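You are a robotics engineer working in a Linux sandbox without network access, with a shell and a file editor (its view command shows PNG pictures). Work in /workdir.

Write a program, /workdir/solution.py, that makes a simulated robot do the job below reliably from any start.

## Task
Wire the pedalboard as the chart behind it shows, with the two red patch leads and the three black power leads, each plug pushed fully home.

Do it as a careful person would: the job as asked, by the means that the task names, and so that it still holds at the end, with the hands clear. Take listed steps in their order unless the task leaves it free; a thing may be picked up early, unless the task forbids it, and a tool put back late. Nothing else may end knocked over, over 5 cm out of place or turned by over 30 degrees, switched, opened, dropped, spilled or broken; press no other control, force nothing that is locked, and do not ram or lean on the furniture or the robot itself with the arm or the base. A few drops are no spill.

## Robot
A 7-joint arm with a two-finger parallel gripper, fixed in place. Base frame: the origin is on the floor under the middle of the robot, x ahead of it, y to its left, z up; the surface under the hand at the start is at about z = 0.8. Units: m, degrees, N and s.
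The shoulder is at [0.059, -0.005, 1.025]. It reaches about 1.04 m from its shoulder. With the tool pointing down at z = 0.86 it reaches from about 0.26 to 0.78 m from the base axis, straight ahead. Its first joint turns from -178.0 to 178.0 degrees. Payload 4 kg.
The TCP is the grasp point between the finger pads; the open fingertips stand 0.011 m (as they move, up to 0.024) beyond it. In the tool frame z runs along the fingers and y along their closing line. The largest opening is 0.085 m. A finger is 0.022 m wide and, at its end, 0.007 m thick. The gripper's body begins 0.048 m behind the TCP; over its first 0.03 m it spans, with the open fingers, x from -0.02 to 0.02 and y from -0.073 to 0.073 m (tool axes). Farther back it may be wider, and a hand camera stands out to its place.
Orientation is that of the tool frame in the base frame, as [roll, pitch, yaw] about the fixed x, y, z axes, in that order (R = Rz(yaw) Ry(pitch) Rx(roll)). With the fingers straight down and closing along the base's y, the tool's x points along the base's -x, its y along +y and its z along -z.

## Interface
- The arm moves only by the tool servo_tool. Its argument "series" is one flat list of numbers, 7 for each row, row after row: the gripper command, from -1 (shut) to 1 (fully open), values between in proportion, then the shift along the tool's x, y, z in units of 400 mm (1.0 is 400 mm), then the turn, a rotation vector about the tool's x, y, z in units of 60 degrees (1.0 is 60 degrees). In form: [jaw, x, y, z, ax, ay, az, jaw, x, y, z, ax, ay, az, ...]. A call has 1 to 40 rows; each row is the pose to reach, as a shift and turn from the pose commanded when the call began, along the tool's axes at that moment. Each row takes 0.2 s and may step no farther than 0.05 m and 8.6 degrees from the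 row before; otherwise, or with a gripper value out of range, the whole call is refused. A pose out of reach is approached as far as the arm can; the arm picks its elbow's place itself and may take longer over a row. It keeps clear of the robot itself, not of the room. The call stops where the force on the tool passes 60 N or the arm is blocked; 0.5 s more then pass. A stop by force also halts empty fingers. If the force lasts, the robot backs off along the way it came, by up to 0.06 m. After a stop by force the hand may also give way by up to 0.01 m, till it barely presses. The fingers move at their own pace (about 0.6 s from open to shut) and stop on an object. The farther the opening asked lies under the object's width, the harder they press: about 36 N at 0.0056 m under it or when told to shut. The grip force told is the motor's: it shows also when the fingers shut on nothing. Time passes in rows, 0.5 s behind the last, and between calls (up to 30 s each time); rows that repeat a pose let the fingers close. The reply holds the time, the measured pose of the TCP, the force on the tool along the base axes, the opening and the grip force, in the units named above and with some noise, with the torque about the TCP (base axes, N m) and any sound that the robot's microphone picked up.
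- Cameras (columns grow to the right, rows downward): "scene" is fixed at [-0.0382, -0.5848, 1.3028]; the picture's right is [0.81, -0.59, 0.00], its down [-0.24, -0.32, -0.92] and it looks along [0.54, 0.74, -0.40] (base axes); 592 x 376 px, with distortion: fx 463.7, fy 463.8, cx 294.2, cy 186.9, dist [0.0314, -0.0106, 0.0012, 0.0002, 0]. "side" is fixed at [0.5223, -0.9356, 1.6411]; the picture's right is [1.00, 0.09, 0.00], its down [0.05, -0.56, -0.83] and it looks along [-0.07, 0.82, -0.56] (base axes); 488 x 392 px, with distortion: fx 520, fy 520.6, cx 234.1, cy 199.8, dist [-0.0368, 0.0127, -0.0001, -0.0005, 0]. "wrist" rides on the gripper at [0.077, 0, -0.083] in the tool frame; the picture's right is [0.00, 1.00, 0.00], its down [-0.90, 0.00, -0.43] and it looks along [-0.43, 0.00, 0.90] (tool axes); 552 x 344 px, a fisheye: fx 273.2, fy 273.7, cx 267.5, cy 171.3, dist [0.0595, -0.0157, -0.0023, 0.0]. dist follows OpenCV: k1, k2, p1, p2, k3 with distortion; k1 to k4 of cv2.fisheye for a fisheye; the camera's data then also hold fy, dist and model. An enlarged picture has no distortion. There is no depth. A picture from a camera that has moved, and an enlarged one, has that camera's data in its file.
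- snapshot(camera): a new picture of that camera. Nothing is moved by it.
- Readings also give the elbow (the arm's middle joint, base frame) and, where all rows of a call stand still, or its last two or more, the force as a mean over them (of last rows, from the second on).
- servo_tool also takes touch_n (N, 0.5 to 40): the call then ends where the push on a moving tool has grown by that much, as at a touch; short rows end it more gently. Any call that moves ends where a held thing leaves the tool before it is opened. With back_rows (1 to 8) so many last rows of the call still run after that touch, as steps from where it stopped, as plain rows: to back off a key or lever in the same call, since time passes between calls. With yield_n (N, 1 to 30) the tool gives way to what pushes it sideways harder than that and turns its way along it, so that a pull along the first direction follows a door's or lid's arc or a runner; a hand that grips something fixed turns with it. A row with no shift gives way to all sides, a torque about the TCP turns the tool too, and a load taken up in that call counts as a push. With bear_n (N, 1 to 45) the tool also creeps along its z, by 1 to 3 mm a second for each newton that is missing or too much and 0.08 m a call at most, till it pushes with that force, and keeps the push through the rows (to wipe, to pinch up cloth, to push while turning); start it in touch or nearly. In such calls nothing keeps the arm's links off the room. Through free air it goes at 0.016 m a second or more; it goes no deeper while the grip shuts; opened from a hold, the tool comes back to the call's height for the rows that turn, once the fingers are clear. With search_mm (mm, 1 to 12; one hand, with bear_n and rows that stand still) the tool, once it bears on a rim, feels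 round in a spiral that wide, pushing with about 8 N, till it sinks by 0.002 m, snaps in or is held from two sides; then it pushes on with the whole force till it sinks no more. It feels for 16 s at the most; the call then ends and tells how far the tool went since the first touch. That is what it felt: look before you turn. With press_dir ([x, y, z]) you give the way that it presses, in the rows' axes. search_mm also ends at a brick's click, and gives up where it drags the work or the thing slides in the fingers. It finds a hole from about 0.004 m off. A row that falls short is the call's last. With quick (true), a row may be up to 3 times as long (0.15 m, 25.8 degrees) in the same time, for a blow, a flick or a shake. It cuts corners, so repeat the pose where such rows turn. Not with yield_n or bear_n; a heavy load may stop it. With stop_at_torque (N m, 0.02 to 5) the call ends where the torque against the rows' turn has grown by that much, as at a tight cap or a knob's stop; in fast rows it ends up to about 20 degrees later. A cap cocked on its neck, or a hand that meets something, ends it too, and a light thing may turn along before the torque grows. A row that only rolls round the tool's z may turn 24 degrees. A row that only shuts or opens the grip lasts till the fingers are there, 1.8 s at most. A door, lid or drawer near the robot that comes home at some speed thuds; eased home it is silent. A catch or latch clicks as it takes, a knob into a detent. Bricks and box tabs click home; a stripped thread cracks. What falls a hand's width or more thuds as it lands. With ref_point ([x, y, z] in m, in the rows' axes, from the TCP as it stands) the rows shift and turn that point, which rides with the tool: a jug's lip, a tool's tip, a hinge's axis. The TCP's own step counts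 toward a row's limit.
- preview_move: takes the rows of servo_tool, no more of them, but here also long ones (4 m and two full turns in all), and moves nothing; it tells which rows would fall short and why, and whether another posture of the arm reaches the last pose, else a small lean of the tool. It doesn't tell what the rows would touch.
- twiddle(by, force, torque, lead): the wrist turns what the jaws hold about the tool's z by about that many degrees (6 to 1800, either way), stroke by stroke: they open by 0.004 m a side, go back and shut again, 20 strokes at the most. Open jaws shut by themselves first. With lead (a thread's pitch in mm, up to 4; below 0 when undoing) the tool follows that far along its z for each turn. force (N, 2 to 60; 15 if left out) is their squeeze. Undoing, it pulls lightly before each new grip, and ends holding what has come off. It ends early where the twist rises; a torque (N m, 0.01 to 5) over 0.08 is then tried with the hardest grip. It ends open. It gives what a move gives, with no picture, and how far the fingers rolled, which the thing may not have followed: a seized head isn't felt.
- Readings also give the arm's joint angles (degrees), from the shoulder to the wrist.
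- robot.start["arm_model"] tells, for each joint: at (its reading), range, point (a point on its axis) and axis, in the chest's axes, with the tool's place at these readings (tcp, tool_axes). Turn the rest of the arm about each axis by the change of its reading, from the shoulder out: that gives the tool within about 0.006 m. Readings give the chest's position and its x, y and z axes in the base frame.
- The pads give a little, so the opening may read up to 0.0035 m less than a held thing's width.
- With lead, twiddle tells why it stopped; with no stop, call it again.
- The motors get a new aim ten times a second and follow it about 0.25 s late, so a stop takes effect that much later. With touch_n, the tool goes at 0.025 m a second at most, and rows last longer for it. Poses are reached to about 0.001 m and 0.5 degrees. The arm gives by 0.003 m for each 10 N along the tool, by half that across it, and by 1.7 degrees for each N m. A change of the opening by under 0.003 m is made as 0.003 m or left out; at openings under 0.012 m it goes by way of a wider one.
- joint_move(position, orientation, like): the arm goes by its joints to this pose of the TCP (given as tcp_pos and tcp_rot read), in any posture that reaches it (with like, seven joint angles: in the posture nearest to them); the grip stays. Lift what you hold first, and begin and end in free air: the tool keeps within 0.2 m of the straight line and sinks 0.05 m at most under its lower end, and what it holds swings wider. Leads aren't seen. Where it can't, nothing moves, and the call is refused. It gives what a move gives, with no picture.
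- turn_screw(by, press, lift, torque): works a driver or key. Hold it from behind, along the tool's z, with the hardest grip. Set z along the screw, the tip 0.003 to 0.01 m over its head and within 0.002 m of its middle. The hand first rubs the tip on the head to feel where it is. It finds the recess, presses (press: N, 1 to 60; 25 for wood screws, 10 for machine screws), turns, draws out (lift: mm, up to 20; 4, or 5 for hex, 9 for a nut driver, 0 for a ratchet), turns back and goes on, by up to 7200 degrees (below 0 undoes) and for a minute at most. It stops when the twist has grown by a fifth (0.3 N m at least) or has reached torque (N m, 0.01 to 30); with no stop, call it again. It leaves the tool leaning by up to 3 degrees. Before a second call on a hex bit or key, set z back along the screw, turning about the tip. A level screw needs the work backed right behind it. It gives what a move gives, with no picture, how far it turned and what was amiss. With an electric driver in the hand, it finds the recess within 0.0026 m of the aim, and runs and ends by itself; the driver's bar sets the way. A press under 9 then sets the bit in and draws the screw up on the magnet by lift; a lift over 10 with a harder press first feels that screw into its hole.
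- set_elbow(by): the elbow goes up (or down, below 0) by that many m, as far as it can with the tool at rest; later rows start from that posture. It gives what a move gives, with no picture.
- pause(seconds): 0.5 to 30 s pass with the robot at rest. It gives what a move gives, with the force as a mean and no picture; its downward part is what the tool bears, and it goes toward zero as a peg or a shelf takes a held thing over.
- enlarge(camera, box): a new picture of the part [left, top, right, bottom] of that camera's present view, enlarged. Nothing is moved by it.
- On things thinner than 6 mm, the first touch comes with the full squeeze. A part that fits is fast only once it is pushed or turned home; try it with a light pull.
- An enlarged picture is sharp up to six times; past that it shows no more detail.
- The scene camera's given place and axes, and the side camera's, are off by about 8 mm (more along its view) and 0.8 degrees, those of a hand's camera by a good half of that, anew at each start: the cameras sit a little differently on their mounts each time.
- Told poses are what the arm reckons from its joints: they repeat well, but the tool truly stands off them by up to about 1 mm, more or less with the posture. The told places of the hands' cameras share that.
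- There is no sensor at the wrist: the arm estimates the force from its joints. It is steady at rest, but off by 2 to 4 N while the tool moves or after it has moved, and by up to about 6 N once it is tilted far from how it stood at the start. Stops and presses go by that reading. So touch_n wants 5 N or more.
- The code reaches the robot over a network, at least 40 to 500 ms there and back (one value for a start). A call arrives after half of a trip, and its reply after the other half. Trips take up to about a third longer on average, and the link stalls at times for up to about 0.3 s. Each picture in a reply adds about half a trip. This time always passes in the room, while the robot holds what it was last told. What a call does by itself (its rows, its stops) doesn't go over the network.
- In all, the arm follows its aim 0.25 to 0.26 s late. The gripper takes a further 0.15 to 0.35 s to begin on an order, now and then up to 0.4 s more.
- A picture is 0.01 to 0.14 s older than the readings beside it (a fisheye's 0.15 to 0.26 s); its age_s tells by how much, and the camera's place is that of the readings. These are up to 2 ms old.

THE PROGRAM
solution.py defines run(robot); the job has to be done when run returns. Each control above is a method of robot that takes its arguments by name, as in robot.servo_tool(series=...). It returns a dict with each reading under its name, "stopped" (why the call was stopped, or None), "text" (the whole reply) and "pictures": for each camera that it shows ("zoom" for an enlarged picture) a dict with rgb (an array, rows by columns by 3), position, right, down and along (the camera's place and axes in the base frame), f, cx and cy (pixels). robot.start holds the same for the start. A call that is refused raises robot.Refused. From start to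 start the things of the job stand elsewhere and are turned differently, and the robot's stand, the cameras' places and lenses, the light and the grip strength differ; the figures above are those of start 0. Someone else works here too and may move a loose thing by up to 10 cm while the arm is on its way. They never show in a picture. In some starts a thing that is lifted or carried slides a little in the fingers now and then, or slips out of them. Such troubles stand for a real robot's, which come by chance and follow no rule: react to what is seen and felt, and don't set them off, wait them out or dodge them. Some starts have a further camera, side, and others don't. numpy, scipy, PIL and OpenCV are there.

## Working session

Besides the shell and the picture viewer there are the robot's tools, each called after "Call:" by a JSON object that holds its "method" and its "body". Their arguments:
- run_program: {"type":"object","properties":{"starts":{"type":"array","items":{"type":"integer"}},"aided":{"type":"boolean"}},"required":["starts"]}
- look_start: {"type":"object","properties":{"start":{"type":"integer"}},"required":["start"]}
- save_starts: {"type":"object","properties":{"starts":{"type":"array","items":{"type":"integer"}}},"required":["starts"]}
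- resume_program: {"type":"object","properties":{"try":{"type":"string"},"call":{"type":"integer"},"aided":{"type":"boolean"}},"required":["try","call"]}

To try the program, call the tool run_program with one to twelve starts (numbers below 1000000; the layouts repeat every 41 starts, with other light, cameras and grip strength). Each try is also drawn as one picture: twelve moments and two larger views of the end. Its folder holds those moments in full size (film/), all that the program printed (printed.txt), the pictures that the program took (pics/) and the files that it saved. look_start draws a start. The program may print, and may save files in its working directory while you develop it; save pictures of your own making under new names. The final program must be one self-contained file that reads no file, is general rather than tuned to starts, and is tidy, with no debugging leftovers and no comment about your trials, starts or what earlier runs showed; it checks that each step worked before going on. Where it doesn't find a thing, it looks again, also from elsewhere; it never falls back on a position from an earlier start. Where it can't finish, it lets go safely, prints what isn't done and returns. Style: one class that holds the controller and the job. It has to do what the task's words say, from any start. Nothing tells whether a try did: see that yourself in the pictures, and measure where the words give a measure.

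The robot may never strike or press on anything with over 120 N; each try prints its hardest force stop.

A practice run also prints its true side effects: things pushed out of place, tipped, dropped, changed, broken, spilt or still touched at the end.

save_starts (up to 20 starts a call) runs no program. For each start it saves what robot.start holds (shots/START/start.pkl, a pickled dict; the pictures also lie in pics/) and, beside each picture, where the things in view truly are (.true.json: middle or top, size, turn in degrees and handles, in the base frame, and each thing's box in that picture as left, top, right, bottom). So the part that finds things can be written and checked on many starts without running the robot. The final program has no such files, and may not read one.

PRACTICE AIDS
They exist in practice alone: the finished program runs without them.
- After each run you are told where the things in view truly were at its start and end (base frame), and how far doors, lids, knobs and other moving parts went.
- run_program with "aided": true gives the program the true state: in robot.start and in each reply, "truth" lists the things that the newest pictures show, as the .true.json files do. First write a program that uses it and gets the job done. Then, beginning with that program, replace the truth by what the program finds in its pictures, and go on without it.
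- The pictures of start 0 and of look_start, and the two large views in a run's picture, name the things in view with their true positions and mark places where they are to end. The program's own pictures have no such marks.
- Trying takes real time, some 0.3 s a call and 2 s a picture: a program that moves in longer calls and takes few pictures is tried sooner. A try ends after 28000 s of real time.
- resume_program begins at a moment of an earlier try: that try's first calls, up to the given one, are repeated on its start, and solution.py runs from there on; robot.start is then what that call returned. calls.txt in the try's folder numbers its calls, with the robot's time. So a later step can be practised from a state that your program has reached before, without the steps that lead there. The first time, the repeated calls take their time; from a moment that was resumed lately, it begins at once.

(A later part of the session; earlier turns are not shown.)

```bash
cd /workdir && cat src/20_camera.py src/30_board.py src/40_chart.py
```

```text
    # ------------------------------------------------------------------ cameras

    @staticmethod
    def camera_axes(picture):
        return np.column_stack([picture['right'], picture['down'], picture['along']])

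    def corrected(self, picture, error):
        """The hand camera's picture with the error of its mount taken out."""
        told = picture.get('told', picture)
        axes = self.camera_axes(told)
        right, down, along = (axes @ Rotation.from_rotvec(error[3:]).as_matrix()).T
        return dict(told, told=told, position=told['position'] + axes @ error[:3],
                    right=right, down=down, along=along)

    def project(self, picture, points):
        """The pixels at which points appear."""
        local = (np.asarray(points, float) - picture['position']) @ self.camera_axes(picture)
        x, y, z = np.moveaxis(local, -1, 0)
        if picture.get('model') == 'fisheye':
            radius = np.hypot(x, y) + 1e-12
            angle = np.arctan2(radius, z)
            scale = angle * np.polyval([*picture['dist'][::-1], 1], angle ** 2) / radius
            x, y = x * scale, y * scale
        else:
            x, y = x / np.maximum(z, 1e-3), y / np.maximum(z, 1e-3)
            if 'dist' in picture:
                k1, k2, p1, p2, k3 = picture['dist']
                r2 = np.minimum(x * x + y * y, 1.5)
                scale = np.polyval([k3, k2, k1, 1], r2)
                x, y = (x * scale + 2 * p1 * x * y + p2 * (r2 + 2 * x * x),
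                        y * scale + 2 * p2 * x * y + p1 * (r2 + 2 * y * y))
        return np.stack([picture['f'] * x + picture['cx'],
                         picture.get('fy', picture['f']) * y + picture['cy']], -1)

    def rectify(self, picture, origin, across, down, columns, rows):
        """What a picture shows of a plane, and which part of that plane it covers."""
        grid = (origin + np.arange(columns)[None, :, None] * across
                + np.arange(rows)[:, None, None] * down)
        pixels = self.project(picture, grid).astype(np.float32)
        height, width = picture['rgb'].shape[:2]
        covered = ((pixels > 0.5) & (pixels < [width - 1.5, height - 1.5])).all(-1)
        image = cv2.remap(picture['rgb'], pixels[..., 0], pixels[..., 1], cv2.INTER_LINEAR,
                          borderMode=cv2.BORDER_REPLICATE)
        return image, covered

    def snapshot(self, camera='wrist'):
        picture = self.robot.snapshot(camera=camera)['pictures'][camera]
        return self.corrected(picture, self.wrist_error) if camera == 'wrist' else picture

    def zoom(self, points, camera=None):
        """An enlarged picture that takes in the points, from the hand camera or a fixed one."""
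        if camera is None:
            right, down, along = (self.axes @ self.wrist_axes).T
            view = self.corrected(dict(self.wrist, position=self.pose[:3] + self.axes @ self.wrist_place,
                                       right=right, down=down, along=along), self.wrist_error)
        else:
            view = self.robot.start['pictures'][camera]
        axes = self.camera_axes(view)
        local = (np.asarray(points, float) - view['position']) @ axes
        slopes = local[:, :2] / np.maximum(local[:, 2:], 0.01)
        middle, half = (slopes.min(0) + slopes.max(0)) / 2, np.ptp(slopes, axis=0).max() / 2
        # The box is squared up round its middle, so a flat one through the middle is enough.
        (left, row), (right, other_row) = self.project(view, view['position'] + np.array(
            [[middle[0] - half, middle[1], 1], [middle[0] + half, middle[1], 1]]) @ axes.T)
        height, width = view['rgb'].shape[:2]
        left, row = np.clip(left, 0, width - 40), np.clip((row + other_row) / 2, 10, height - 10)
        box = [int(value) for value in (left, row - 10, np.clip(right, left + 40, width), row + 10)]
        reply = self.robot.enlarge(camera=camera or 'wrist', box=box)
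        if 'tcp_pos' in reply:
            self.note(reply)
        picture = reply['pictures']['zoom']
        return picture if camera else self.corrected(picture, self.wrist_error)

    @staticmethod
    def white_balanced(image):
        """The image as floats, scaled so that its bright grey parts read one."""
        pixels = image.reshape(-1, 3)[::7].astype(np.float32) + 1
        value = pixels.mean(1)
        grey = (value >= np.percentile(value, 55)) & (np.ptp(pixels, axis=1) < 0.45 * value)
        return image.astype(np.float32) / np.median(pixels[grey] if grey.any() else pixels, axis=0)

    @staticmethod
    def disc(diameter):
        size = max(1, int(round(diameter)) | 1)
        return cv2.getStructuringElement(cv2.MORPH_ELLIPSE, (size, size))

    # ------------------------------------------------------------------ the board

    def colour_patches(self, image, resolution, least_area):
        """The blue and the orange patches of an image, each as [left, top, width, height, area, x, y]."""
        hue, saturation, value = cv2.split(cv2.cvtColor(image, cv2.COLOR_RGB2HSV))
        patches = []
        for low, high, least_saturation in ((195, 245, 0.45), (16, 45, 0.6)):
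            mask = (hue > low) & (hue < high) & (saturation > least_saturation) & (value > 0.15)
            kernel = np.ones((int(0.018 / resolution) | 1,) * 2, np.uint8)
            mask = cv2.morphologyEx(mask.astype(np.uint8), cv2.MORPH_CLOSE, kernel)
            mask = cv2.morphologyEx(mask, cv2.MORPH_OPEN, kernel)
            _, _, stats, middles = cv2.connectedComponentsWithStats(mask)
            patches.append([patch for patch in np.hstack([stats, middles])[1:]
                            if least_area < patch[4] * resolution ** 2 < 0.04])
        return patches

    def board_by_colour(self, picture):
        """The board's rough place, from the blue and the orange pedal, or None."""
        resolution, origin = 0.003, np.array([-1.05, -1.05, self.table + 0.068])
        balanced = dict(picture, rgb=self.white_balanced(picture['rgb']))
        image, covered = self.rectify(balanced, origin, np.array([resolution, 0, 0]),
                                      np.array([0, resolution, 0]), 700, 700)
        blues, oranges = self.colour_patches(image * covered[..., None], resolution, 0.004)
        spacing = SOCKET_Y[4] - SOCKET_Y[10]
        pairs = [(origin[:2] + blue[5:] * resolution, origin[:2] + orange[5:] * resolution)
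                 for blue in blues for orange in oranges]
        misfits = [abs(np.linalg.norm(orange - blue) - spacing) for blue, orange in pairs]
        if not pairs or min(misfits) > 0.06:
            return None
        blue, orange = pairs[np.argmin(misfits)]
        left = (orange - blue) / np.linalg.norm(orange - blue)
        ahead = np.array([left[1], -left[0]])
        middle = (blue + orange) / 2 - left * (SOCKET_Y[4] + SOCKET_Y[10]) / 2 - ahead * 0.05
        return np.array([*middle, np.degrees(np.arctan2(ahead[1], ahead[0]))])

    def socket(self, index, board=None):
        return self.to_base([0, SOCKET_Y[index], SOCKET_HEIGHT], board)

    @staticmethod
    def ring_scores(image, radius):
        """For each pixel, how much it looks like the middle of a dark hole of that radius."""
        grey = cv2.GaussianBlur(np.log(image.astype(np.float32).mean(2) + 10), (0, 0), 1.0)
        gx, gy = cv2.Sobel(grey, cv2.CV_32F, 1, 0) / 8, cv2.Sobel(grey, cv2.CV_32F, 0, 1) / 8
        weight = 1 / (np.hypot(gx, gy) + 0.02)
        reach = int(radius + 4)
        y, x = np.mgrid[-reach:reach + 1, -reach:reach + 1].astype(np.float32)
        distance = np.hypot(x, y) + 1e-6
        ring = np.exp(-(distance - radius) ** 2 / 2)
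        ring /= ring.sum() * distance
        return cv2.filter2D(gx * weight, -1, ring * x) + cv2.filter2D(gy * weight, -1, ring * y)

    def find_sockets(self, picture, sockets, reach):
        """Searches a picture for sockets near their expected places. Gives {socket: pixel}."""
        resolution = 0.0002
        margin, slack = int(0.0065 / resolution), int(0.002 / resolution)
        half = int(reach / resolution) + margin
        across, down = self.direction(self.board[2] - 90) * resolution, -UP * resolution
        scores = {}
        for index in sockets:
            image, covered = self.rectify(picture, self.socket(index) - half * (across + down),
                                          across, down, 2 * half + 1, 2 * half + 1)
            radius = PLUGS[SOCKET_COLOUR[index]].rim / resolution
            scales = (0.93, 1.0, 1.07) if reach > 0.01 else (1.0,)
            scores[index] = np.max([self.ring_scores(image, radius * scale) for scale in scales], 0) * covered
        joint = sum(cv2.dilate(score, self.disc(2 * slack)) + 0.1 * score for score in scores.values())
        best = np.array(cv2.minMaxLoc(joint[margin:-margin, margin:-margin])[3]) + margin
        found = {}
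        for index, score in scores.items():
            x, y = best - 2 * slack
            _, peak, _, (dx, dy) = cv2.minMaxLoc(score[y:y + 4 * slack + 1, x:x + 4 * slack + 1])
            if peak > 0.4:
                near = np.maximum(score[y + dy - 3:y + dy + 4, x + dx - 3:x + dx + 4] - 0.75 * peak, 0)
                middle = np.array([near.sum(0), near.sum(1)]) @ np.arange(-3, 4) / near.sum()
                column, row = middle + [x + dx, y + dy] - half
                found[index] = self.project(picture, self.socket(index) + column * across + row * down)
        return found

    def look_at_sockets(self, sockets, heading=0.0, distance=0.085, height=0.14, reach=0.02):
        """Views neighbouring sockets from the front. Gives a list of (picture, socket, pixel)."""
        x, y, _ = [0, SOCKET_Y[sockets].mean(), 0] - distance * self.direction(heading)
        if not self.move(self.board_pose(x, y, height, heading)):
            return []
        span = np.ptp(SOCKET_Y[sockets]) / 2 + reach + 0.008
        picture = self.zoom(self.to_base([[0, SOCKET_Y[sockets].mean() + side * span, SOCKET_HEIGHT + rise]
                                          for side in (-1, 1) for rise in (-0.025, 0.025)]))
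        return [(picture, *item) for item in self.find_sockets(picture, sockets, reach).items()]

    def fit_board(self, sightings, with_camera=False):
        """Fits the board's place, and if asked the camera's mount, to sightings of sockets."""
        def misfits(values):
            error = values[3:] if with_camera else self.wrist_error
            parts = [(self.project(self.corrected(picture, error), self.socket(index, values[:3])) - pixel)
                     * 0.2 / picture['f'] / 0.0003 for picture, index, pixel in sightings]
            return np.concatenate([*parts, error[:3] / 0.005, error[3:] / 0.01,
                                   [(values[2] - self.board[2]) / 5]])

        start = np.r_[self.board, self.wrist_error if with_camera else []]
        fit = least_squares(misfits, start, loss='soft_l1', x_scale='jac')
        self.board = fit.x[:3]
        if with_camera:
            self.wrist_error = fit.x[3:]
        return np.median(np.linalg.norm(fit.fun[:2 * len(sightings)].reshape(-1, 2), axis=1)) * 0.0003

    def overview_pose(self):
        return self.board_pose(-0.13, 0.0, 0.33, tilt=18.0)

    def calibrate(self):
        """Measures the board's place and the error of the hand camera's mount together."""
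        sightings = []
        views = [(1, 0, 0.085, 0.14), (0, 0, 0.085, 0.14), (1, -35, 0.085, 0.14), (1, 35, 0.085, 0.14),
                 (1, 0, 0.13, 0.22), (2, 0, 0.04, 0.125), (3, -30, 0.085, 0.14), (3, 0, 0.085, 0.14),
                 (3, 30, 0.085, 0.14)]
        for pedal, heading, distance, height in views:
            sockets = list(range(3 * pedal, 3 * pedal + 3))
            seen = self.look_at_sockets(sockets, heading, distance, height)
            if len(seen) == 3:
                sightings += seen
                self.fit_board(sightings, with_camera=True)
        return len(sightings) >= 18 and self.fit_board(sightings, with_camera=True) < 0.001

    def locate_board(self):
        """Measures the board's place anew, from its free sockets."""
        for heading in (0, 25, -25):
            sightings = []
            for pedal in range(4):
                free = [index for index in range(3 * pedal, 3 * pedal + 3) if index not in self.filled]
                if free:
                    sightings += self.look_at_sockets(free, heading, reach=0.012)
            span = np.ptp(SOCKET_Y[[index for _, index, _ in sightings] or [0]])
            if span > 0.2 and self.fit_board(sightings) < 0.001:
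                return
        raise Unfinished('the pedalboard was lost from sight')

    def board_has_moved(self):
        """Tells from the overview whether the board has moved, and if so takes its rough new place."""
        seen = self.board_by_colour(self.snapshot())
        if seen is None:
            return False
        if self.board_look is None:
            self.board_look = seen - self.board
        change = seen - self.board_look - self.board
        moved = np.hypot(*change[:2]) + BOARD_HALF_LENGTH * abs(np.radians(change[2])) > 0.006
        if moved:
            self.board = self.board + change
        return moved

    # ------------------------------------------------------------------ the chart

    def read_chart(self, picture):
        """The leads that the chart shows, as (colour, socket, socket), or None if they don't add up."""
        resolution = 0.0015
        image, covered = self.rectify(dict(picture, rgb=self.white_balanced(picture['rgb'])),
                                      self.to_base([WALL_X, 0.55, 0.55]),
                                      self.direction(self.board[2] - 90) * resolution,
                                      -UP * resolution, 734, 300)
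        blues, oranges = self.colour_patches(image * covered[..., None], resolution, 0.004)
        paper = cv2.morphologyEx(cv2.GaussianBlur(image, (0, 0), 1), cv2.MORPH_CLOSE, np.ones((11, 11)))
        shade = image / (paper + 1e-3)
        for blue in blues:
            for orange in oranges:
                if blue[5] - orange[5] > 2 * orange[2] and abs(blue[6] - orange[6]) < orange[3] / 3:
                    leads = self.follow_chart_lines(shade, orange, blue)
                    if sorted(lead[0] for lead in leads) == ['black'] * 3 + ['red'] * 2:
                        return leads
        return None

    @staticmethod
    def follow_chart_lines(shade, orange, blue):
        """Follows the line under each socket of the chart down to its corner and pairs the corners."""
        ink = (shade[..., 1] < 0.68).astype(np.uint8)
        upright = cv2.morphologyEx(ink, cv2.MORPH_OPEN, np.ones((7, 1)))
        thick_ink = cv2.dilate(ink, np.ones((7, 1)))
        feet = [np.array([box[0] + box[2] / 2, box[1] + box[3]]) for box in (orange, blue)]
        corners = {}
        for index, y in enumerate(SOCKET_Y):
            share = (SOCKET_Y[4] - y) / (SOCKET_Y[4] - SOCKET_Y[10])
            column, top = (feet[0] + share * (feet[1] - feet[0]) + [0, 5]).astype(int)
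            if not 8 <= column < ink.shape[1] - 8:
                return []
            line, gap, reach = [], 0, 7
            for row in range(top, len(ink)):
                hits = np.flatnonzero(upright[row, column - reach:column + reach + 1])
                if len(hits):
                    column, gap, reach = column - reach + int(hits.mean() + 0.5), 0, 2
                    line.append((row, column))
                elif (gap := gap + 1) > 12:
                    break
            if len(line) >= 6 and line[0][0] < top + 8:
                red, green, _ = np.median(shade[tuple(np.transpose(line))], axis=0)
                corners[index] = ('red' if red > green + 0.2 else 'black', np.array(line[-1]) - [1, 0])
        leads = []
        for first, second in combinations(corners, 2):
            (colour, start), (other_colour, end) = corners[first], corners[second]
            along = np.linspace(start, end, 100).round().astype(int)
            if (colour == other_colour == SOCKET_COLOUR[first] == SOCKET_COLOUR[second]
                    and abs(start[0] - end[0]) < 4 + 0.05 * abs(start[1] - end[1])
                    and thick_ink[tuple(along.T)].mean() > 0.8):
                leads.append((colour, first, second))
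        ends = sorted(index for lead in leads for index in lead[1:])
        return leads if ends == sorted(corners) else []
```

```bash
cd /workdir && cat src/50_leads.py
```

```text
    # ------------------------------------------------------------------ seeing the leads

    def table_view(self, pictures, middle, heading, size, resolution):
        """Pictures from one place laid onto a level plane, with soft masks of the red and black things."""
        across, down = self.direction(heading - 90) * resolution, -self.direction(heading) * resolution
        columns, rows = (int(side / resolution) for side in size)
        origin = middle - across * columns / 2 - down * rows / 2
        shade, seen = np.ones((rows, columns, 3), np.float32), np.zeros((rows, columns), bool)
        window = int(0.032 / resolution) | 1
        for picture in pictures:
            image, covered = self.rectify(picture, origin, across, down, columns, rows)
            image = cv2.GaussianBlur(image.astype(np.float32) + 2, (0, 0), 0.6)
            ground = cv2.morphologyEx(cv2.blur(image, (3, 3)), cv2.MORPH_CLOSE, np.ones((window, window)))
            shade[covered] = (image / cv2.blur(ground, (5, 5)))[covered]
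            seen |= covered
        red, green, blue = cv2.split(shade)
        redness = np.clip(((red - (green + blue) / 2) / (red + (green + blue) / 2 + 0.1) - 0.12) / 0.2, 0, 1)
        blackness = np.clip((0.72 - shade.mean(2)) / 0.3, 0, 1) * (1 - redness)
        view = SimpleNamespace(origin=origin, across=across, down=down, resolution=resolution,
                               eye=pictures[0]['position'])
        outline = self.view_pixels(view, self.to_base(
            [[x, side * (half + 0.004), z] for x in (-0.003, BOARD_DEPTH) for side in (-1, 1)
             for half, z in ((BOARD_HALF_LENGTH, 0.0), (BOARD_HALF_LENGTH, 0.033), (PEDALS_HALF_LENGTH, 0.08))]))
        view.hidden = (~seen).astype(np.float32)
        cv2.fillConvexPoly(view.hidden, cv2.convexHull(outline.round().astype(np.int32)), 1.0)
        view.mask = {'red': redness * (1 - view.hidden), 'black': blackness * (1 - view.hidden)}
        view.leads = np.maximum(*view.mask.values())
        return view

    @staticmethod
    def view_pixels(view, points):
        """Where points appear in a table view."""
        rays = np.asarray(points, float) - view.eye
        hits = view.eye + rays * (view.origin[2] - view.eye[2]) / rays[..., 2:]
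        return (hits - view.origin) @ np.column_stack([view.across, view.down]) / view.resolution ** 2

    @staticmethod
    def view_points(view, pixels):
        return view.origin + np.asarray(pixels, float) @ np.array([view.across, view.down])

    @staticmethod
    def sample(image, pixels):
        flat = pixels.reshape(-1, pixels.shape[-2], 2).astype(np.float32)
        values = [cv2.remap(image, part[..., 0], part[..., 1], cv2.INTER_LINEAR)
                  for part in np.array_split(flat, 1 + len(flat) // 30000)]
        return np.concatenate(values).reshape(pixels.shape[:-1])

    def plug_scores(self, view, colour, middles, headings):
        """How well a plug fits the view, for each given middle of its body and heading."""
        shape = PLUGS[colour]
        own, black = view.mask[colour], view.mask['black']
        either = np.maximum(own, 0.8 * view.mask['black' if colour == 'red' else 'red'])
        ahead = np.stack([np.cos(np.radians(headings)), np.sin(np.radians(headings)), 0 * headings], -1)
        left = np.cross(UP, ahead)
        slant = (middles - view.eye) / (view.eye[2] - middles[:, 2:])
        # A round body seen at a slant looks wider and longer.
        wider = np.hypot(1, (slant * left).sum(1))[:, None]
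        longer = np.abs((slant * ahead).sum(1))[:, None]
        half, radius, margin = shape.body / 2, shape.width / 2, 0.0011

        def mean(mask, along, aside):
            along, aside = np.broadcast_arrays(along + 0 * wider, aside + 0 * wider)
            points = middles[:, None] + along[..., None] * ahead[:, None] + aside[..., None] * left[:, None]
            return self.sample(mask, self.view_pixels(view, points)).mean(1)

        flank = np.tile(np.linspace(-0.85, 0.85, 7), 2) * half
        sides = np.repeat([-1, 1], 7)
        shoulders = np.array([-0.8, -0.7, 0.7, 0.8]) * radius
        end = half + 0.66 * radius * longer
        body = mean(either, flank, sides * (radius * wider - margin))
        core = mean(own, flank, sides * radius * 0.35)
        flanks = mean(own, flank, sides * (radius * wider + margin))
        front = mean(either, end - margin, shoulders * wider) - mean(own, end + margin, shoulders * wider)
        rear = mean(either, margin - end, shoulders * wider) - mean(own, -end - 2 * margin, shoulders * wider)
        boot = mean(black, -half - np.linspace(0.4, 0.8, 4) * shape.boot, 0)
        cable = mean(either, -half - shape.boot - np.linspace(0.002, 0.008, 4), 0)
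        beyond = mean(own, half + np.linspace(0.004, 0.02, 8), 0)
        return (0.3 * body + 0.2 * core - 0.35 * flanks + 0.16 * front + 0.08 * rear
                + 0.14 * boot + 0.12 * cable - 0.15 * beyond)

    def fit_plug(self, view, colour, middle, heading, reach, swing):
        """The best fitting plug within `reach` of a point and `swing` degrees of a heading."""
        step, angle_step = 0.0015, 7.5
        while step > 0.0001:
            offsets = np.arange(-round(reach / step), round(reach / step) + 1) * step
            angles = np.arange(-round(swing / angle_step), round(swing / angle_step) + 1) * angle_step
            x, y, angle = (grid.ravel() for grid in np.meshgrid(offsets, offsets, angles))
            middles = middle + np.column_stack([x, y, 0 * x])
            scores = self.plug_scores(view, colour, middles, heading + angle)
            best = scores.argmax()
            middle, heading = middles[best], heading + angle[best]
            reach, swing, step, angle_step = step, angle_step, step / 3, angle_step / 3
        return SimpleNamespace(colour=colour, middle=middle, heading=heading, pitch=0.0, score=scores[best])

    def find_plugs(self, view, colour):
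        """The plugs of a colour that lie on the table."""
        solid = cv2.morphologyEx((view.mask[colour] > 0.5).astype(np.uint8), cv2.MORPH_CLOSE, self.disc(3))
        depth = cv2.distanceTransform(solid, cv2.DIST_L2, 5) * view.resolution
        depth = cv2.GaussianBlur(depth, (0, 0), 0.002 / view.resolution)
        fits = []
        while depth.max() > 0.21 * PLUGS[colour].width and len(fits) < 60:
            pixel = cv2.minMaxLoc(depth)[3]
            cv2.circle(depth, pixel, int(0.009 / view.resolution), 0, -1)
            point = self.view_points(view, pixel)
            if self.to_board(point)[0] > -TABLE_DEPTH - 0.04:
                fits.append(self.fit_plug(view, colour, point, 0.0, 0.006, 180))
        plugs = []
        for fit in sorted(fits, key=lambda fit: -fit.score):
            if fit.score > 0.58 and not any(self.overlap(fit, plug) for plug in plugs):
                plugs.append(fit)
        return plugs

    def overlap(self, plug, other):
        offset = plug.middle - other.middle
        return (abs(offset @ self.direction(other.heading)) < 0.026
                and abs(offset @ self.direction(other.heading + 90)) < 0.008)

    def gap_to_board(self, points):
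        """The level distance of points from the pedalboard."""
        x, y, _ = np.moveaxis(self.to_board(points), -1, 0)
        return np.hypot(np.maximum(np.maximum(-x, x - BOARD_DEPTH), 0),
                        np.maximum(np.abs(y) - BOARD_HALF_LENGTH, 0))

    def along_plug(self, plug, distance):
        """The point of a plug's axis that lies so far behind its tip."""
        shape, pitch = PLUGS[plug.colour], np.radians(plug.pitch)
        axis = self.direction(plug.heading) * np.cos(pitch) + UP * np.sin(pitch)
        return plug.middle + axis * (shape.shaft + shape.body / 2 - distance)

    def cable_end(self, view, plug):
        """The pixel at which a plug's cable leaves it, and its way there as an angle in the view."""
        shape = PLUGS[plug.colour]
        front, back = self.view_pixels(view, [plug.middle,
                                              self.along_plug(plug, shape.shaft + shape.body + shape.boot)])
        return back, np.arctan2(*(back - front)[::-1])

    def trace(self, view, plug, others):
        """Follows a plug's cable by a beam search. Gives the cost and the path to each other plug.

        The best path of a cable's length, wherever it ends, becomes the plug's cable for the time being.
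        """
        stride = 0.006 / view.resolution
        other_colour = 'black' if plug.colour == 'red' else 'red'
        cable = np.max([view.mask[plug.colour], 0.7 * view.mask[other_colour], 0.6 * view.hidden], 0)
        cable = np.minimum(cv2.GaussianBlur(cable, (0, 0), 0.0008 / view.resolution) / 0.8, 1)
        turns = np.radians([0, 5, -5, 11, -11, 19, -19, 30, -30, 44, -44])
        ends = [self.cable_end(view, other) for other in others]
        start, way = self.cable_end(view, plug)
        paths, ways, costs = start[None, None], np.array([way]), np.zeros(1)
        best = [(np.inf, None)] * len(others)
        for count in range(1, 72):
            parents = np.repeat(np.arange(len(ways)), len(turns))
            ways = (ways[:, None] + turns).ravel()
            steps = stride * np.column_stack([np.cos(ways), np.sin(ways)])
            points = paths[parents, -1, None] + steps[:, None] * np.array([[0.33], [0.67], [1]])
            costs = (costs[:, None] + 2 * turns ** 2).ravel() + 1.5 * (1 - self.sample(cable, points)).mean(1)
            cells = np.column_stack([points[:, -1] * 5 / stride, ways % (2 * np.pi) / 0.15]).round()
            order = costs.argsort()
            keep = order[np.sort(np.unique(cells[order] @ [1e6, 1e2, 1], return_index=True)[1])[:900]]
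            paths = np.concatenate([paths[parents[keep]], points[keep, -1:]], 1)
            ways, costs = ways[keep], costs[keep]
            if count == 57:
                plug.cable = self.view_points(view, paths[0])
            for index, (end, end_way) in enumerate(ends):
                misses = np.linalg.norm(paths[:, -1] - end, axis=1) / stride
                totals = (costs + 2 * np.maximum(misses - 0.6, 0) + 3 * (1 + np.cos(ways - end_way))
                          + 0.5 * max(abs(count - 59) - 6, 0))
                if totals.min() < best[index][0]:
                    best[index] = (totals.min(), self.view_points(view, paths[totals.argmin()]))
        return best

    def pair_up(self, view, plugs):
        """Gives each plug the partner at its cable's other end, and that cable's path, or None."""
        traces = [self.trace(view, plug, plugs) for plug in plugs]

        def pair_cost(first, second):
            cost = min(traces[first][second][0], traces[second][first][0], 30)
            leads = plugs[first].lead, plugs[second].lead
            cost += 20 * sum(max(0.74 - plugs[index].score, 0) for index in (first, second))
            return cost if None in leads else cost - 3 if leads[0] == leads[1] else cost + 8

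        def cheapest(rest):
            if not rest:
                return 0.0, []
            first, options = rest[0], []
            for second in rest:
                cost, pairs = cheapest([index for index in rest if index not in (first, second)])
                if second == first:
                    options.append((cost + np.clip(80 * (plugs[first].score - 0.6), 0, 20), pairs))
                else:
                    options.append((cost + pair_cost(first, second), pairs + [(first, second)]))
            return min(options)

        for plug in plugs:
            plug.partner = None
        for first, second in cheapest(list(range(len(plugs))))[1]:
            (cost, path), (back_cost, back_path) = traces[first][second], traces[second][first]
            path = path if cost < back_cost else back_path[::-1]
            plugs[first].partner, plugs[first].cable = plugs[second], path
            plugs[second].partner, plugs[second].cable = plugs[first], path[::-1]
            plugs[first].trace_cost = plugs[second].trace_cost = min(cost, back_cost)

    def plug_outline(self, plug, eye):
        """Points of a plug's outline as seen from behind and above: their places, outward ways and parts."""
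        shape = PLUGS[plug.colour]
        tip = self.along_plug(plug, 0)
        axis = tip - self.along_plug(plug, 1)
        side = np.cross(plug.middle - eye, axis)
        side /= np.linalg.norm(side)
        top = np.cross(side, axis)
        top *= np.sign(top @ (eye - plug.middle))
        radius, back = shape.width / 2, shape.shaft + shape.body
        outline = []
        for sign in (-1, 1):
            for distance in np.linspace(shape.shaft + 0.002, back - 0.002, 12):
                outline.append((tip - distance * axis + sign * radius * side, sign * side, 'flank'))
            for share in np.linspace(0.5, 0.85, 5):
                width = np.interp(share, (0, 1), shape.boot_widths)
                outline.append((tip - (back + share * shape.boot) * axis + sign * width / 2 * side,
                                sign * side, 'boot'))
        for angle in np.radians(np.linspace(-40, 40, 9)):
            rim = (radius - 0.0003) * (np.sin(angle) * side + np.cos(angle) * top)
            outline.append((tip - (shape.shaft + 0.0003) * axis + rim, axis, 'front'))
        return [np.array(column) for column in zip(*outline)]

    def find_edges(self, picture, plug, reach):
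        """Where a plug's outline lies in a picture: pixels, their outward ways per metre, and which are clear."""
        points, outward, parts = self.plug_outline(plug, picture['position'])
        pixels = self.project(picture, points)
        ways = (self.project(picture, points + 0.001 * outward) - pixels) / 0.001
        red, green, _ = cv2.split(cv2.GaussianBlur(picture['rgb'].astype(np.float32), (0, 0), 1.0))
        offsets = np.arange(-reach, reach, 0.00005)
        probes = pixels[:, None] + offsets[:, None] * ways[:, None]
        profiles = self.sample(-np.sqrt(red / np.percentile(red, 80)), probes)
        if plug.colour == 'red':
            profiles[parts != 'boot'] = self.sample((red - green) / (red + green + 40), probes)[parts != 'boot']
        drops = profiles[:, :-10] - profiles[:, 10:]
        peaks = drops.max(1, keepdims=True)
        near = np.abs(np.arange(drops.shape[1]) - drops.argmax(1)[:, None]) < 8
        weights = np.maximum(drops - 0.6 * peaks, 0) * near + 1e-9
        found = weights @ offsets[5:-5] / weights.sum(1)
        return pixels + found[:, None] * ways, ways, peaks[:, 0] > 0.1, parts

    @staticmethod
    def shifted(plug, change):
        """A plug moved by x, y, z, heading and pitch."""
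        return SimpleNamespace(colour=plug.colour, middle=plug.middle + change[:3],
                               heading=plug.heading + change[3], pitch=plug.pitch + change[4])

    def fit_outline(self, pictures, plug):
        """Fits a plug's place in space to its edges in the pictures."""
        for reach in (0.0025, 0.0012):
            edges = [self.find_edges(picture, plug, reach) for picture in pictures]

            def misfits(change):
                trial, parts = self.shifted(plug, change), [change / [0.01, 0.01, 0.01, 10, 10]]
                for picture, (pixels, ways, clear, _) in zip(pictures, edges):
                    misses = self.project(picture, self.plug_outline(trial, picture['position'])[0]) - pixels
                    parts.append(((misses * ways).sum(1) / (ways * ways).sum(1))[clear] / 0.0001)
                return np.concatenate(parts)

            fit = least_squares(misfits, np.zeros(5), loss='soft_l1', x_scale=[0.001, 0.001, 0.001, 1, 1])
            plug = self.shifted(plug, fit.x)
        plug.support = np.sum(np.abs(fit.fun[5:]) < 2.5) / sum(len(edge[0]) for edge in edges)
        return plug
```

```bash
cd /workdir && cat src/60_grasp.py src/65_shift.py
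```

```text
    # ------------------------------------------------------------------ picking a plug up

    def plugged(self, index):
        """A plug as it sits in a socket."""
        colour = SOCKET_COLOUR[index]
        middle = self.socket(index) - self.direction(self.board[2]) * PLUGS[colour].body / 2
        return SimpleNamespace(colour=colour, middle=middle, heading=self.board[2], pitch=0.0, score=1.0,
                               lead=self.filled.get(index))

    def survey(self):
        """Looks at the whole table from above and gives the view."""
        for _ in range(3):
            pose = self.board_pose(-0.12, 0.0, 0.31, tilt=4.0)
            self.rise()
            self.set_opening(FULL_OPENING)
            self.move(pose)
            self.take_working_posture(pose)
            if not (self.board_has_moved() or self.board_in_doubt):
                break
            self.locate_board()
            self.board_in_doubt = False
        pictures = [self.zoom(self.to_base([[x, y + side * 0.15, 0] for x in (0.0, -0.3) for side in (-1, 1)]))
                    for y in (-0.3, 0.3, 0.0)]
        return self.table_view(pictures, self.to_base([-0.11, 0, 0.006]), self.board[2], (0.92, 0.42), 0.0008)

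    def hand_heading(self, heading):
        """The same heading, counted the way round that the wrist can turn."""
        return self.wrap(heading, self.board[2] + 40)

    def measure_plug(self, plug):
        """Looks at a plug closely from two sides. Gives the plug and the two views, or None."""
        shape, heading = PLUGS[plug.colour], self.hand_heading(plug.heading)
        ahead, left = self.direction(heading), self.direction(heading + 90)
        spot = np.array([*plug.middle[:2], self.table + shape.width / 2])
        pictures, views, rays = [], [], []
        for side in (-1, 1):
            place = spot + 0.035 * ahead + 0.04 * side * left
            self.move(self.within_reach([*place[:2], self.table + TRAVEL_HEIGHT, heading, 0, 0]))
            pictures.append(self.zoom([spot + 0.055 * (a * ahead + b * left) for a in (-1, 1) for b in (-1, 1)]))
            views.append(self.table_view(pictures[-1:], spot, heading, (0.14, 0.14), 0.0004))
            plug = self.fit_plug(views[-1], plug.colour, spot, heading, 0.018, 22.5)
            if plug.score < 0.58:
                return None
            rays.append(plug.middle - views[-1].eye)
        shares = np.linalg.lstsq(np.column_stack([rays[0], -rays[1]]), views[1].eye - views[0].eye, rcond=None)[0]
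        plug.middle = np.mean([view.eye + share * ray for view, share, ray in zip(views, shares, rays)], 0)
        plug = self.fit_outline(pictures, plug)
        if plug.support < 0.35:
            return None
        plug.raw = (plug.middle[2] - self.table - shape.width / 2, plug.pitch)
        if abs(plug.pitch) < 3:
            plug.pitch = 0.0
        resting = self.table + shape.width / 2 + shape.body / 2 * np.sin(np.radians(abs(plug.pitch)))
        if plug.middle[2] < resting + 0.002:
            ray = plug.middle - (views[0].eye + views[1].eye) / 2
            plug.middle = plug.middle + ray * (resting - plug.middle[2]) / ray[2]
        return plug, views

    def reach_left(self, pose):
        """How much farther from the shoulder the wrist could go."""
        wrist = pose[:3] - WRIST_TO_TCP * self.rotation(pose)[:, 2]
        return ARM_REACH - np.linalg.norm(wrist - self.shoulder())

    def within_reach(self, pose):
        """The pose, drawn toward the shoulder if the arm is too short for it."""
        pose = np.array(pose, float)
        while self.reach_left(pose) < 0.015:
            pose[:3] -= 0.005 * self.direction(self.bearing(pose))
        return pose

    def hand_clearance(self, pose, opening):
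        """The least distance of the hand from the board and from the plugs that sit in it."""
        heights = np.array([0, 0.015, 0.03, 0.04, 0.051, 0.064, 0.078, 0.095])
        half_widths = np.array([0.007, 0.010, 0.016, 0.021, 0.031, 0.038, 0.044, 0.051]) + opening / 2
        half_depths = np.array([0.011, 0.011, 0.014, 0.02, 0.02, 0.02, 0.02, 0.02])
        local = [[a * depth, b * width, FINGER_REACH - height]
                 for height, width, depth in zip(heights, half_widths, half_depths)
                 for a in (-1, 0, 1) for b in np.linspace(-1, 1, 9)]
        local += [[x, y, FINGER_REACH - 0.09] for x in (-0.058, 0.095) for y in (-0.03, 0, 0.03)]
        points = self.to_board(pose[:3] + np.array(local) @ self.rotation(pose).T)
        boxes = [([0, -BOARD_HALF_LENGTH, -1], [BOARD_DEPTH, BOARD_HALF_LENGTH, 0.031]),
                 ([0, -PEDALS_HALF_LENGTH, -1], [BOARD_DEPTH, PEDALS_HALF_LENGTH, 0.079]),
                 ([0.015, -PEDALS_HALF_LENGTH, -1], [BOARD_DEPTH, PEDALS_HALF_LENGTH, 0.093])]
        boxes += [([-0.04, SOCKET_Y[index] - 0.007, -1], [0, SOCKET_Y[index] + 0.007, SOCKET_HEIGHT + 0.007])
                  for index in self.filled]
        return min(np.linalg.norm(np.maximum(np.maximum(low - points, points - high), 0), axis=1).min()
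                   for low, high in boxes)

    def clutter(self, views, point, heading, half_length, near, far):
        """How much of the two strips beside a point is taken up by leads."""
        along, aside = np.meshgrid(np.linspace(-half_length, half_length, 13), np.linspace(near, far, 7))
        points = np.array([point + along.reshape(-1, 1) * self.direction(heading)
                           + aside.reshape(-1, 1) * self.direction(heading + side) for side in (-90, 90)])
        return 2 * np.mean([self.sample(view.leads, self.view_pixels(view, points)) for view in views])

    def plan_grasp(self, plug, views):
        """The best way to take a plug, with a cost that is 0 if all is clear and 10 or more if there is no room."""
        shape, plans = PLUGS[plug.colour], []
        radius = shape.width / 2
        for shift, gap in product(shape.grip_shifts, (0.005, 0.003)):
            point, opening = self.along_plug(plug, shape.grip + shift), shape.width + 2 * gap
            clutter = self.clutter(views, point, plug.heading, 0.012, radius + 0.0025, radius + gap + 0.008)
            for lean, roll in ((0, 0), (0, 6), (0, -6), (0, 12), (0, -12), (8, 0), (15, 0), (8, 6), (8, -6)):
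                pose = np.array([*point, self.hand_heading(plug.heading), plug.pitch + lean, roll])
                lowest = 0.0014 + np.sin(np.radians(np.abs(pose[4:]))) @ [0.011, opening / 2 + 0.007]
                depth = min(point[2] - self.table - lowest, radius - 0.0014)
                pose[:3] -= (FINGER_REACH - depth) * self.rotation(pose)[:, 2]
                room = min(self.hand_clearance(pose, opening) - 0.004, self.reach_left(pose))
                cost = (6 * clutter + 20 * abs(shift) + 60 * (0.005 - gap) + 0.03 * (abs(roll) + lean)
                        + 40 * max(0.004 - room, 0) + 10 * (room < 0) + 10 * (depth < 0.001))
                plans.append(SimpleNamespace(pose=pose, opening=opening, lean=lean, depth=depth,
                                             clutter=clutter, cost=cost))
                if room > 0.004:
                    break
        return min(plans, key=lambda plan: plan.cost)

    def work_fingers(self, opening):
        self.set_opening(opening)
        return self.servo([self.aim] * 2)['opening']

    def pinch(self, plan, widths):
        """Lowers the open fingers as planned and shuts them. Tells whether they hold something that wide."""
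        self.set_opening(plan.opening)
        if not self.move(np.r_[plan.pose[:2], self.table + TRAVEL_HEIGHT, plan.pose[3:]]):
            return False
        self.move(plan.pose + [0, 0, 0.008, 0, 0, 0], step=0.005, touch_n=10)
        if self.pose[2] < plan.pose[2] + 0.011:
            self.move(plan.pose, step=0.001, touch_n=6)
        if self.reading['stopped']:
            self.move(self.pose + [0, 0, 0.0005, 0, 0, 0])
        if self.pose[2] - plan.pose[2] < plan.depth - 0.0015:
            if widths[0] < self.work_fingers(0.0) < widths[1]:
                return True
            self.work_fingers(plan.opening)
        self.rise()
        return False

    def grasp(self, plug, plan):
        """Takes a plug as planned. Gives how it is held, with its tip in the tool frame, or None."""
        width = PLUGS[plug.colour].width
        if not self.pinch(plan, (width - 0.0025, width + 0.001)):
            return None
        tip = self.axes.T @ (self.along_plug(plug, 0) - self.pose[:3]) * [1, 0, 1]
        return SimpleNamespace(colour=plug.colour, tip=tip, lean=plan.lean, opening=self.reading['opening'],
                               taken_at=self.pose)

    def rise(self):
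        """Goes straight up to where the hand is free to travel."""
        if self.pose[2] < self.table + TRAVEL_HEIGHT - 0.005:
            self.move(np.r_[self.pose[:2], self.table + TRAVEL_HEIGHT, self.pose[3:]], step=0.02)

    # ------------------------------------------------------------------ moving a plug to a better place

    def free_spot(self, view, plug):
        """A clear place on the table where a plug will stay, as a plug that lies there."""
        shape = PLUGS[plug.colour]
        free = (view.leads < 0.4).astype(np.uint8)
        own = self.view_pixels(view, [self.along_plug(plug, 0), *plug.cable[:25]]).round().astype(np.int32)
        cv2.polylines(free, [own[:2]], False, 1, int((shape.width + 0.006) / view.resolution))
        cv2.polylines(free, [own], False, 1, int((shape.cable + 0.005) / view.resolution))
        room = cv2.distanceTransform(free, cv2.DIST_L2, 5) * view.resolution
        x, y = (grid.ravel() for grid in np.meshgrid(np.arange(-0.19, -0.08, 0.005), np.arange(-0.32, 0.32, 0.005)))
        middles = self.to_base(np.column_stack([x, y, 0 * x + shape.width / 2]))
        costs = (10 * np.linalg.norm(middles - plug.middle, axis=1)
                 + 30 * np.maximum(np.linalg.norm((middles - self.shoulder())[:, :2], axis=1) - 0.68, 0))
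        headings = plug.heading + 0 * x
        if plug.is_last:
            # A lead that is plugged in at one end rests in a wide bow; from a narrow one it springs shut.
            aside = y - SOCKET_Y[self.half_plugged()[0]]
            headings = self.board[2] + np.degrees(np.arctan2(0.75 * aside, x + 0.2))
            costs += 40 * np.maximum(shape.bow - np.abs(aside), 0) + 40 * np.maximum(np.hypot(aside, x) - 0.27, 0)
        ahead = np.column_stack([np.cos(np.radians(headings)), np.sin(np.radians(headings)), 0 * x])
        axes = middles[:, None] + np.linspace(-0.025, 0.025, 5)[:, None] * ahead[:, None]
        costs += 150 * np.maximum(0.026 - self.sample(room, self.view_pixels(view, axes)).min(1), 0)
        for spot in self.bad_spots:
            costs += np.exp(-(np.linalg.norm(middles - spot, axis=1) / 0.025) ** 2)
        return SimpleNamespace(colour=plug.colour, middle=middles[costs.argmin()], heading=headings[costs.argmin()])

    def plan_cable_grasp(self, view, plug):
        """The best way to take a plug's cable, as near to the plug as there is room."""
        plans, opening = [], 0.017
        for count in range(2, 30):
            point, ahead = plug.cable[count], plug.cable[count - 2] - plug.cable[count + 2]
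            heading = np.degrees(np.arctan2(ahead[1], ahead[0]))
            axis = self.view_pixels(view, plug.cable[count - 2:count + 3])
            cost = (0.05 * count + 6 * self.clutter([view], point, heading, 0.013, 0.006, 0.018)
                    + 10 * max(0.6 - self.sample(view.mask[plug.colour], axis).mean(), 0)
                    + 10 * (self.to_board(point)[0] < -TABLE_DEPTH)
                    + sum(np.exp(-(np.linalg.norm(point - spot) / 0.012) ** 2) for spot in self.bad_spots))
            for half_turn in (0, 180):
                pose = np.array([*point[:2], self.table + FINGER_REACH + 0.0003,
                                 self.hand_heading(heading + half_turn), 0, 0])
                room = min(self.hand_clearance(pose, opening) - 0.005, self.reach_left(pose))
                plans.append(SimpleNamespace(pose=pose, opening=opening, depth=0.004, point=point, heading=heading,
                                             length=0.006 * count, cost=cost + 10 * (room < 0) + half_turn / 900))
        return min(plans, key=lambda plan: plan.cost)

    def set_down(self, pose):
        """Lowers what the fingers hold to the table and lets it go."""
        if self.move(np.r_[pose[:2], max(self.pose[2], pose[2]), pose[3:]], step=0.005, touch_n=PULL_LIMIT):
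            self.move(pose + [0, 0, 0.002, 0, 0, 0], step=0.005, touch_n=8)
        else:
            self.move(np.r_[self.pose[:2], pose[2] + 0.002, self.pose[3:]], step=0.005, touch_n=8)
        self.let_go()

    def shift(self, view, plug):
        """Draws a plug that can't be taken where it lies to a clear place, by its cable. Tells whether it did."""
        shape = PLUGS[plug.colour]
        self.bad_spots.append(plug.middle)
        plan, spot = self.plan_cable_grasp(view, plug), self.free_spot(view, plug)
        if plan.cost >= 10:
            return False
        if not self.pinch(plan, (0.001, shape.cable + 0.003)):
            self.bad_spots.append(plan.point)
            return False
        place = spot.middle - (shape.body / 2 + shape.boot + plan.length) * self.direction(spot.heading)
        heading = plan.pose[3] + self.wrap(spot.heading - plan.heading)
        pose = self.within_reach([*place[:2], plan.pose[2], heading, 0, 0])
        while self.hand_clearance(pose, plan.opening) < 0.006:
            pose[:3] -= 0.005 * self.direction(self.board[2])
        # Backing off first frees a plug from under the rail or another cable.
        back = -0.02 * self.direction(plan.heading) + 0.015 * UP
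        if self.hand_clearance(plan.pose + np.r_[back, 0, 0, 0], plan.opening) > 0.004:
            self.move(plan.pose + np.r_[back, 0, 0, 0], step=0.005, touch_n=PULL_LIMIT)
        self.move(self.pose + [0, 0, 0.03 + 0.6 * plan.length, 0, 0, 0], step=0.005, touch_n=PULL_LIMIT)
        self.set_down(pose)
        return True
```

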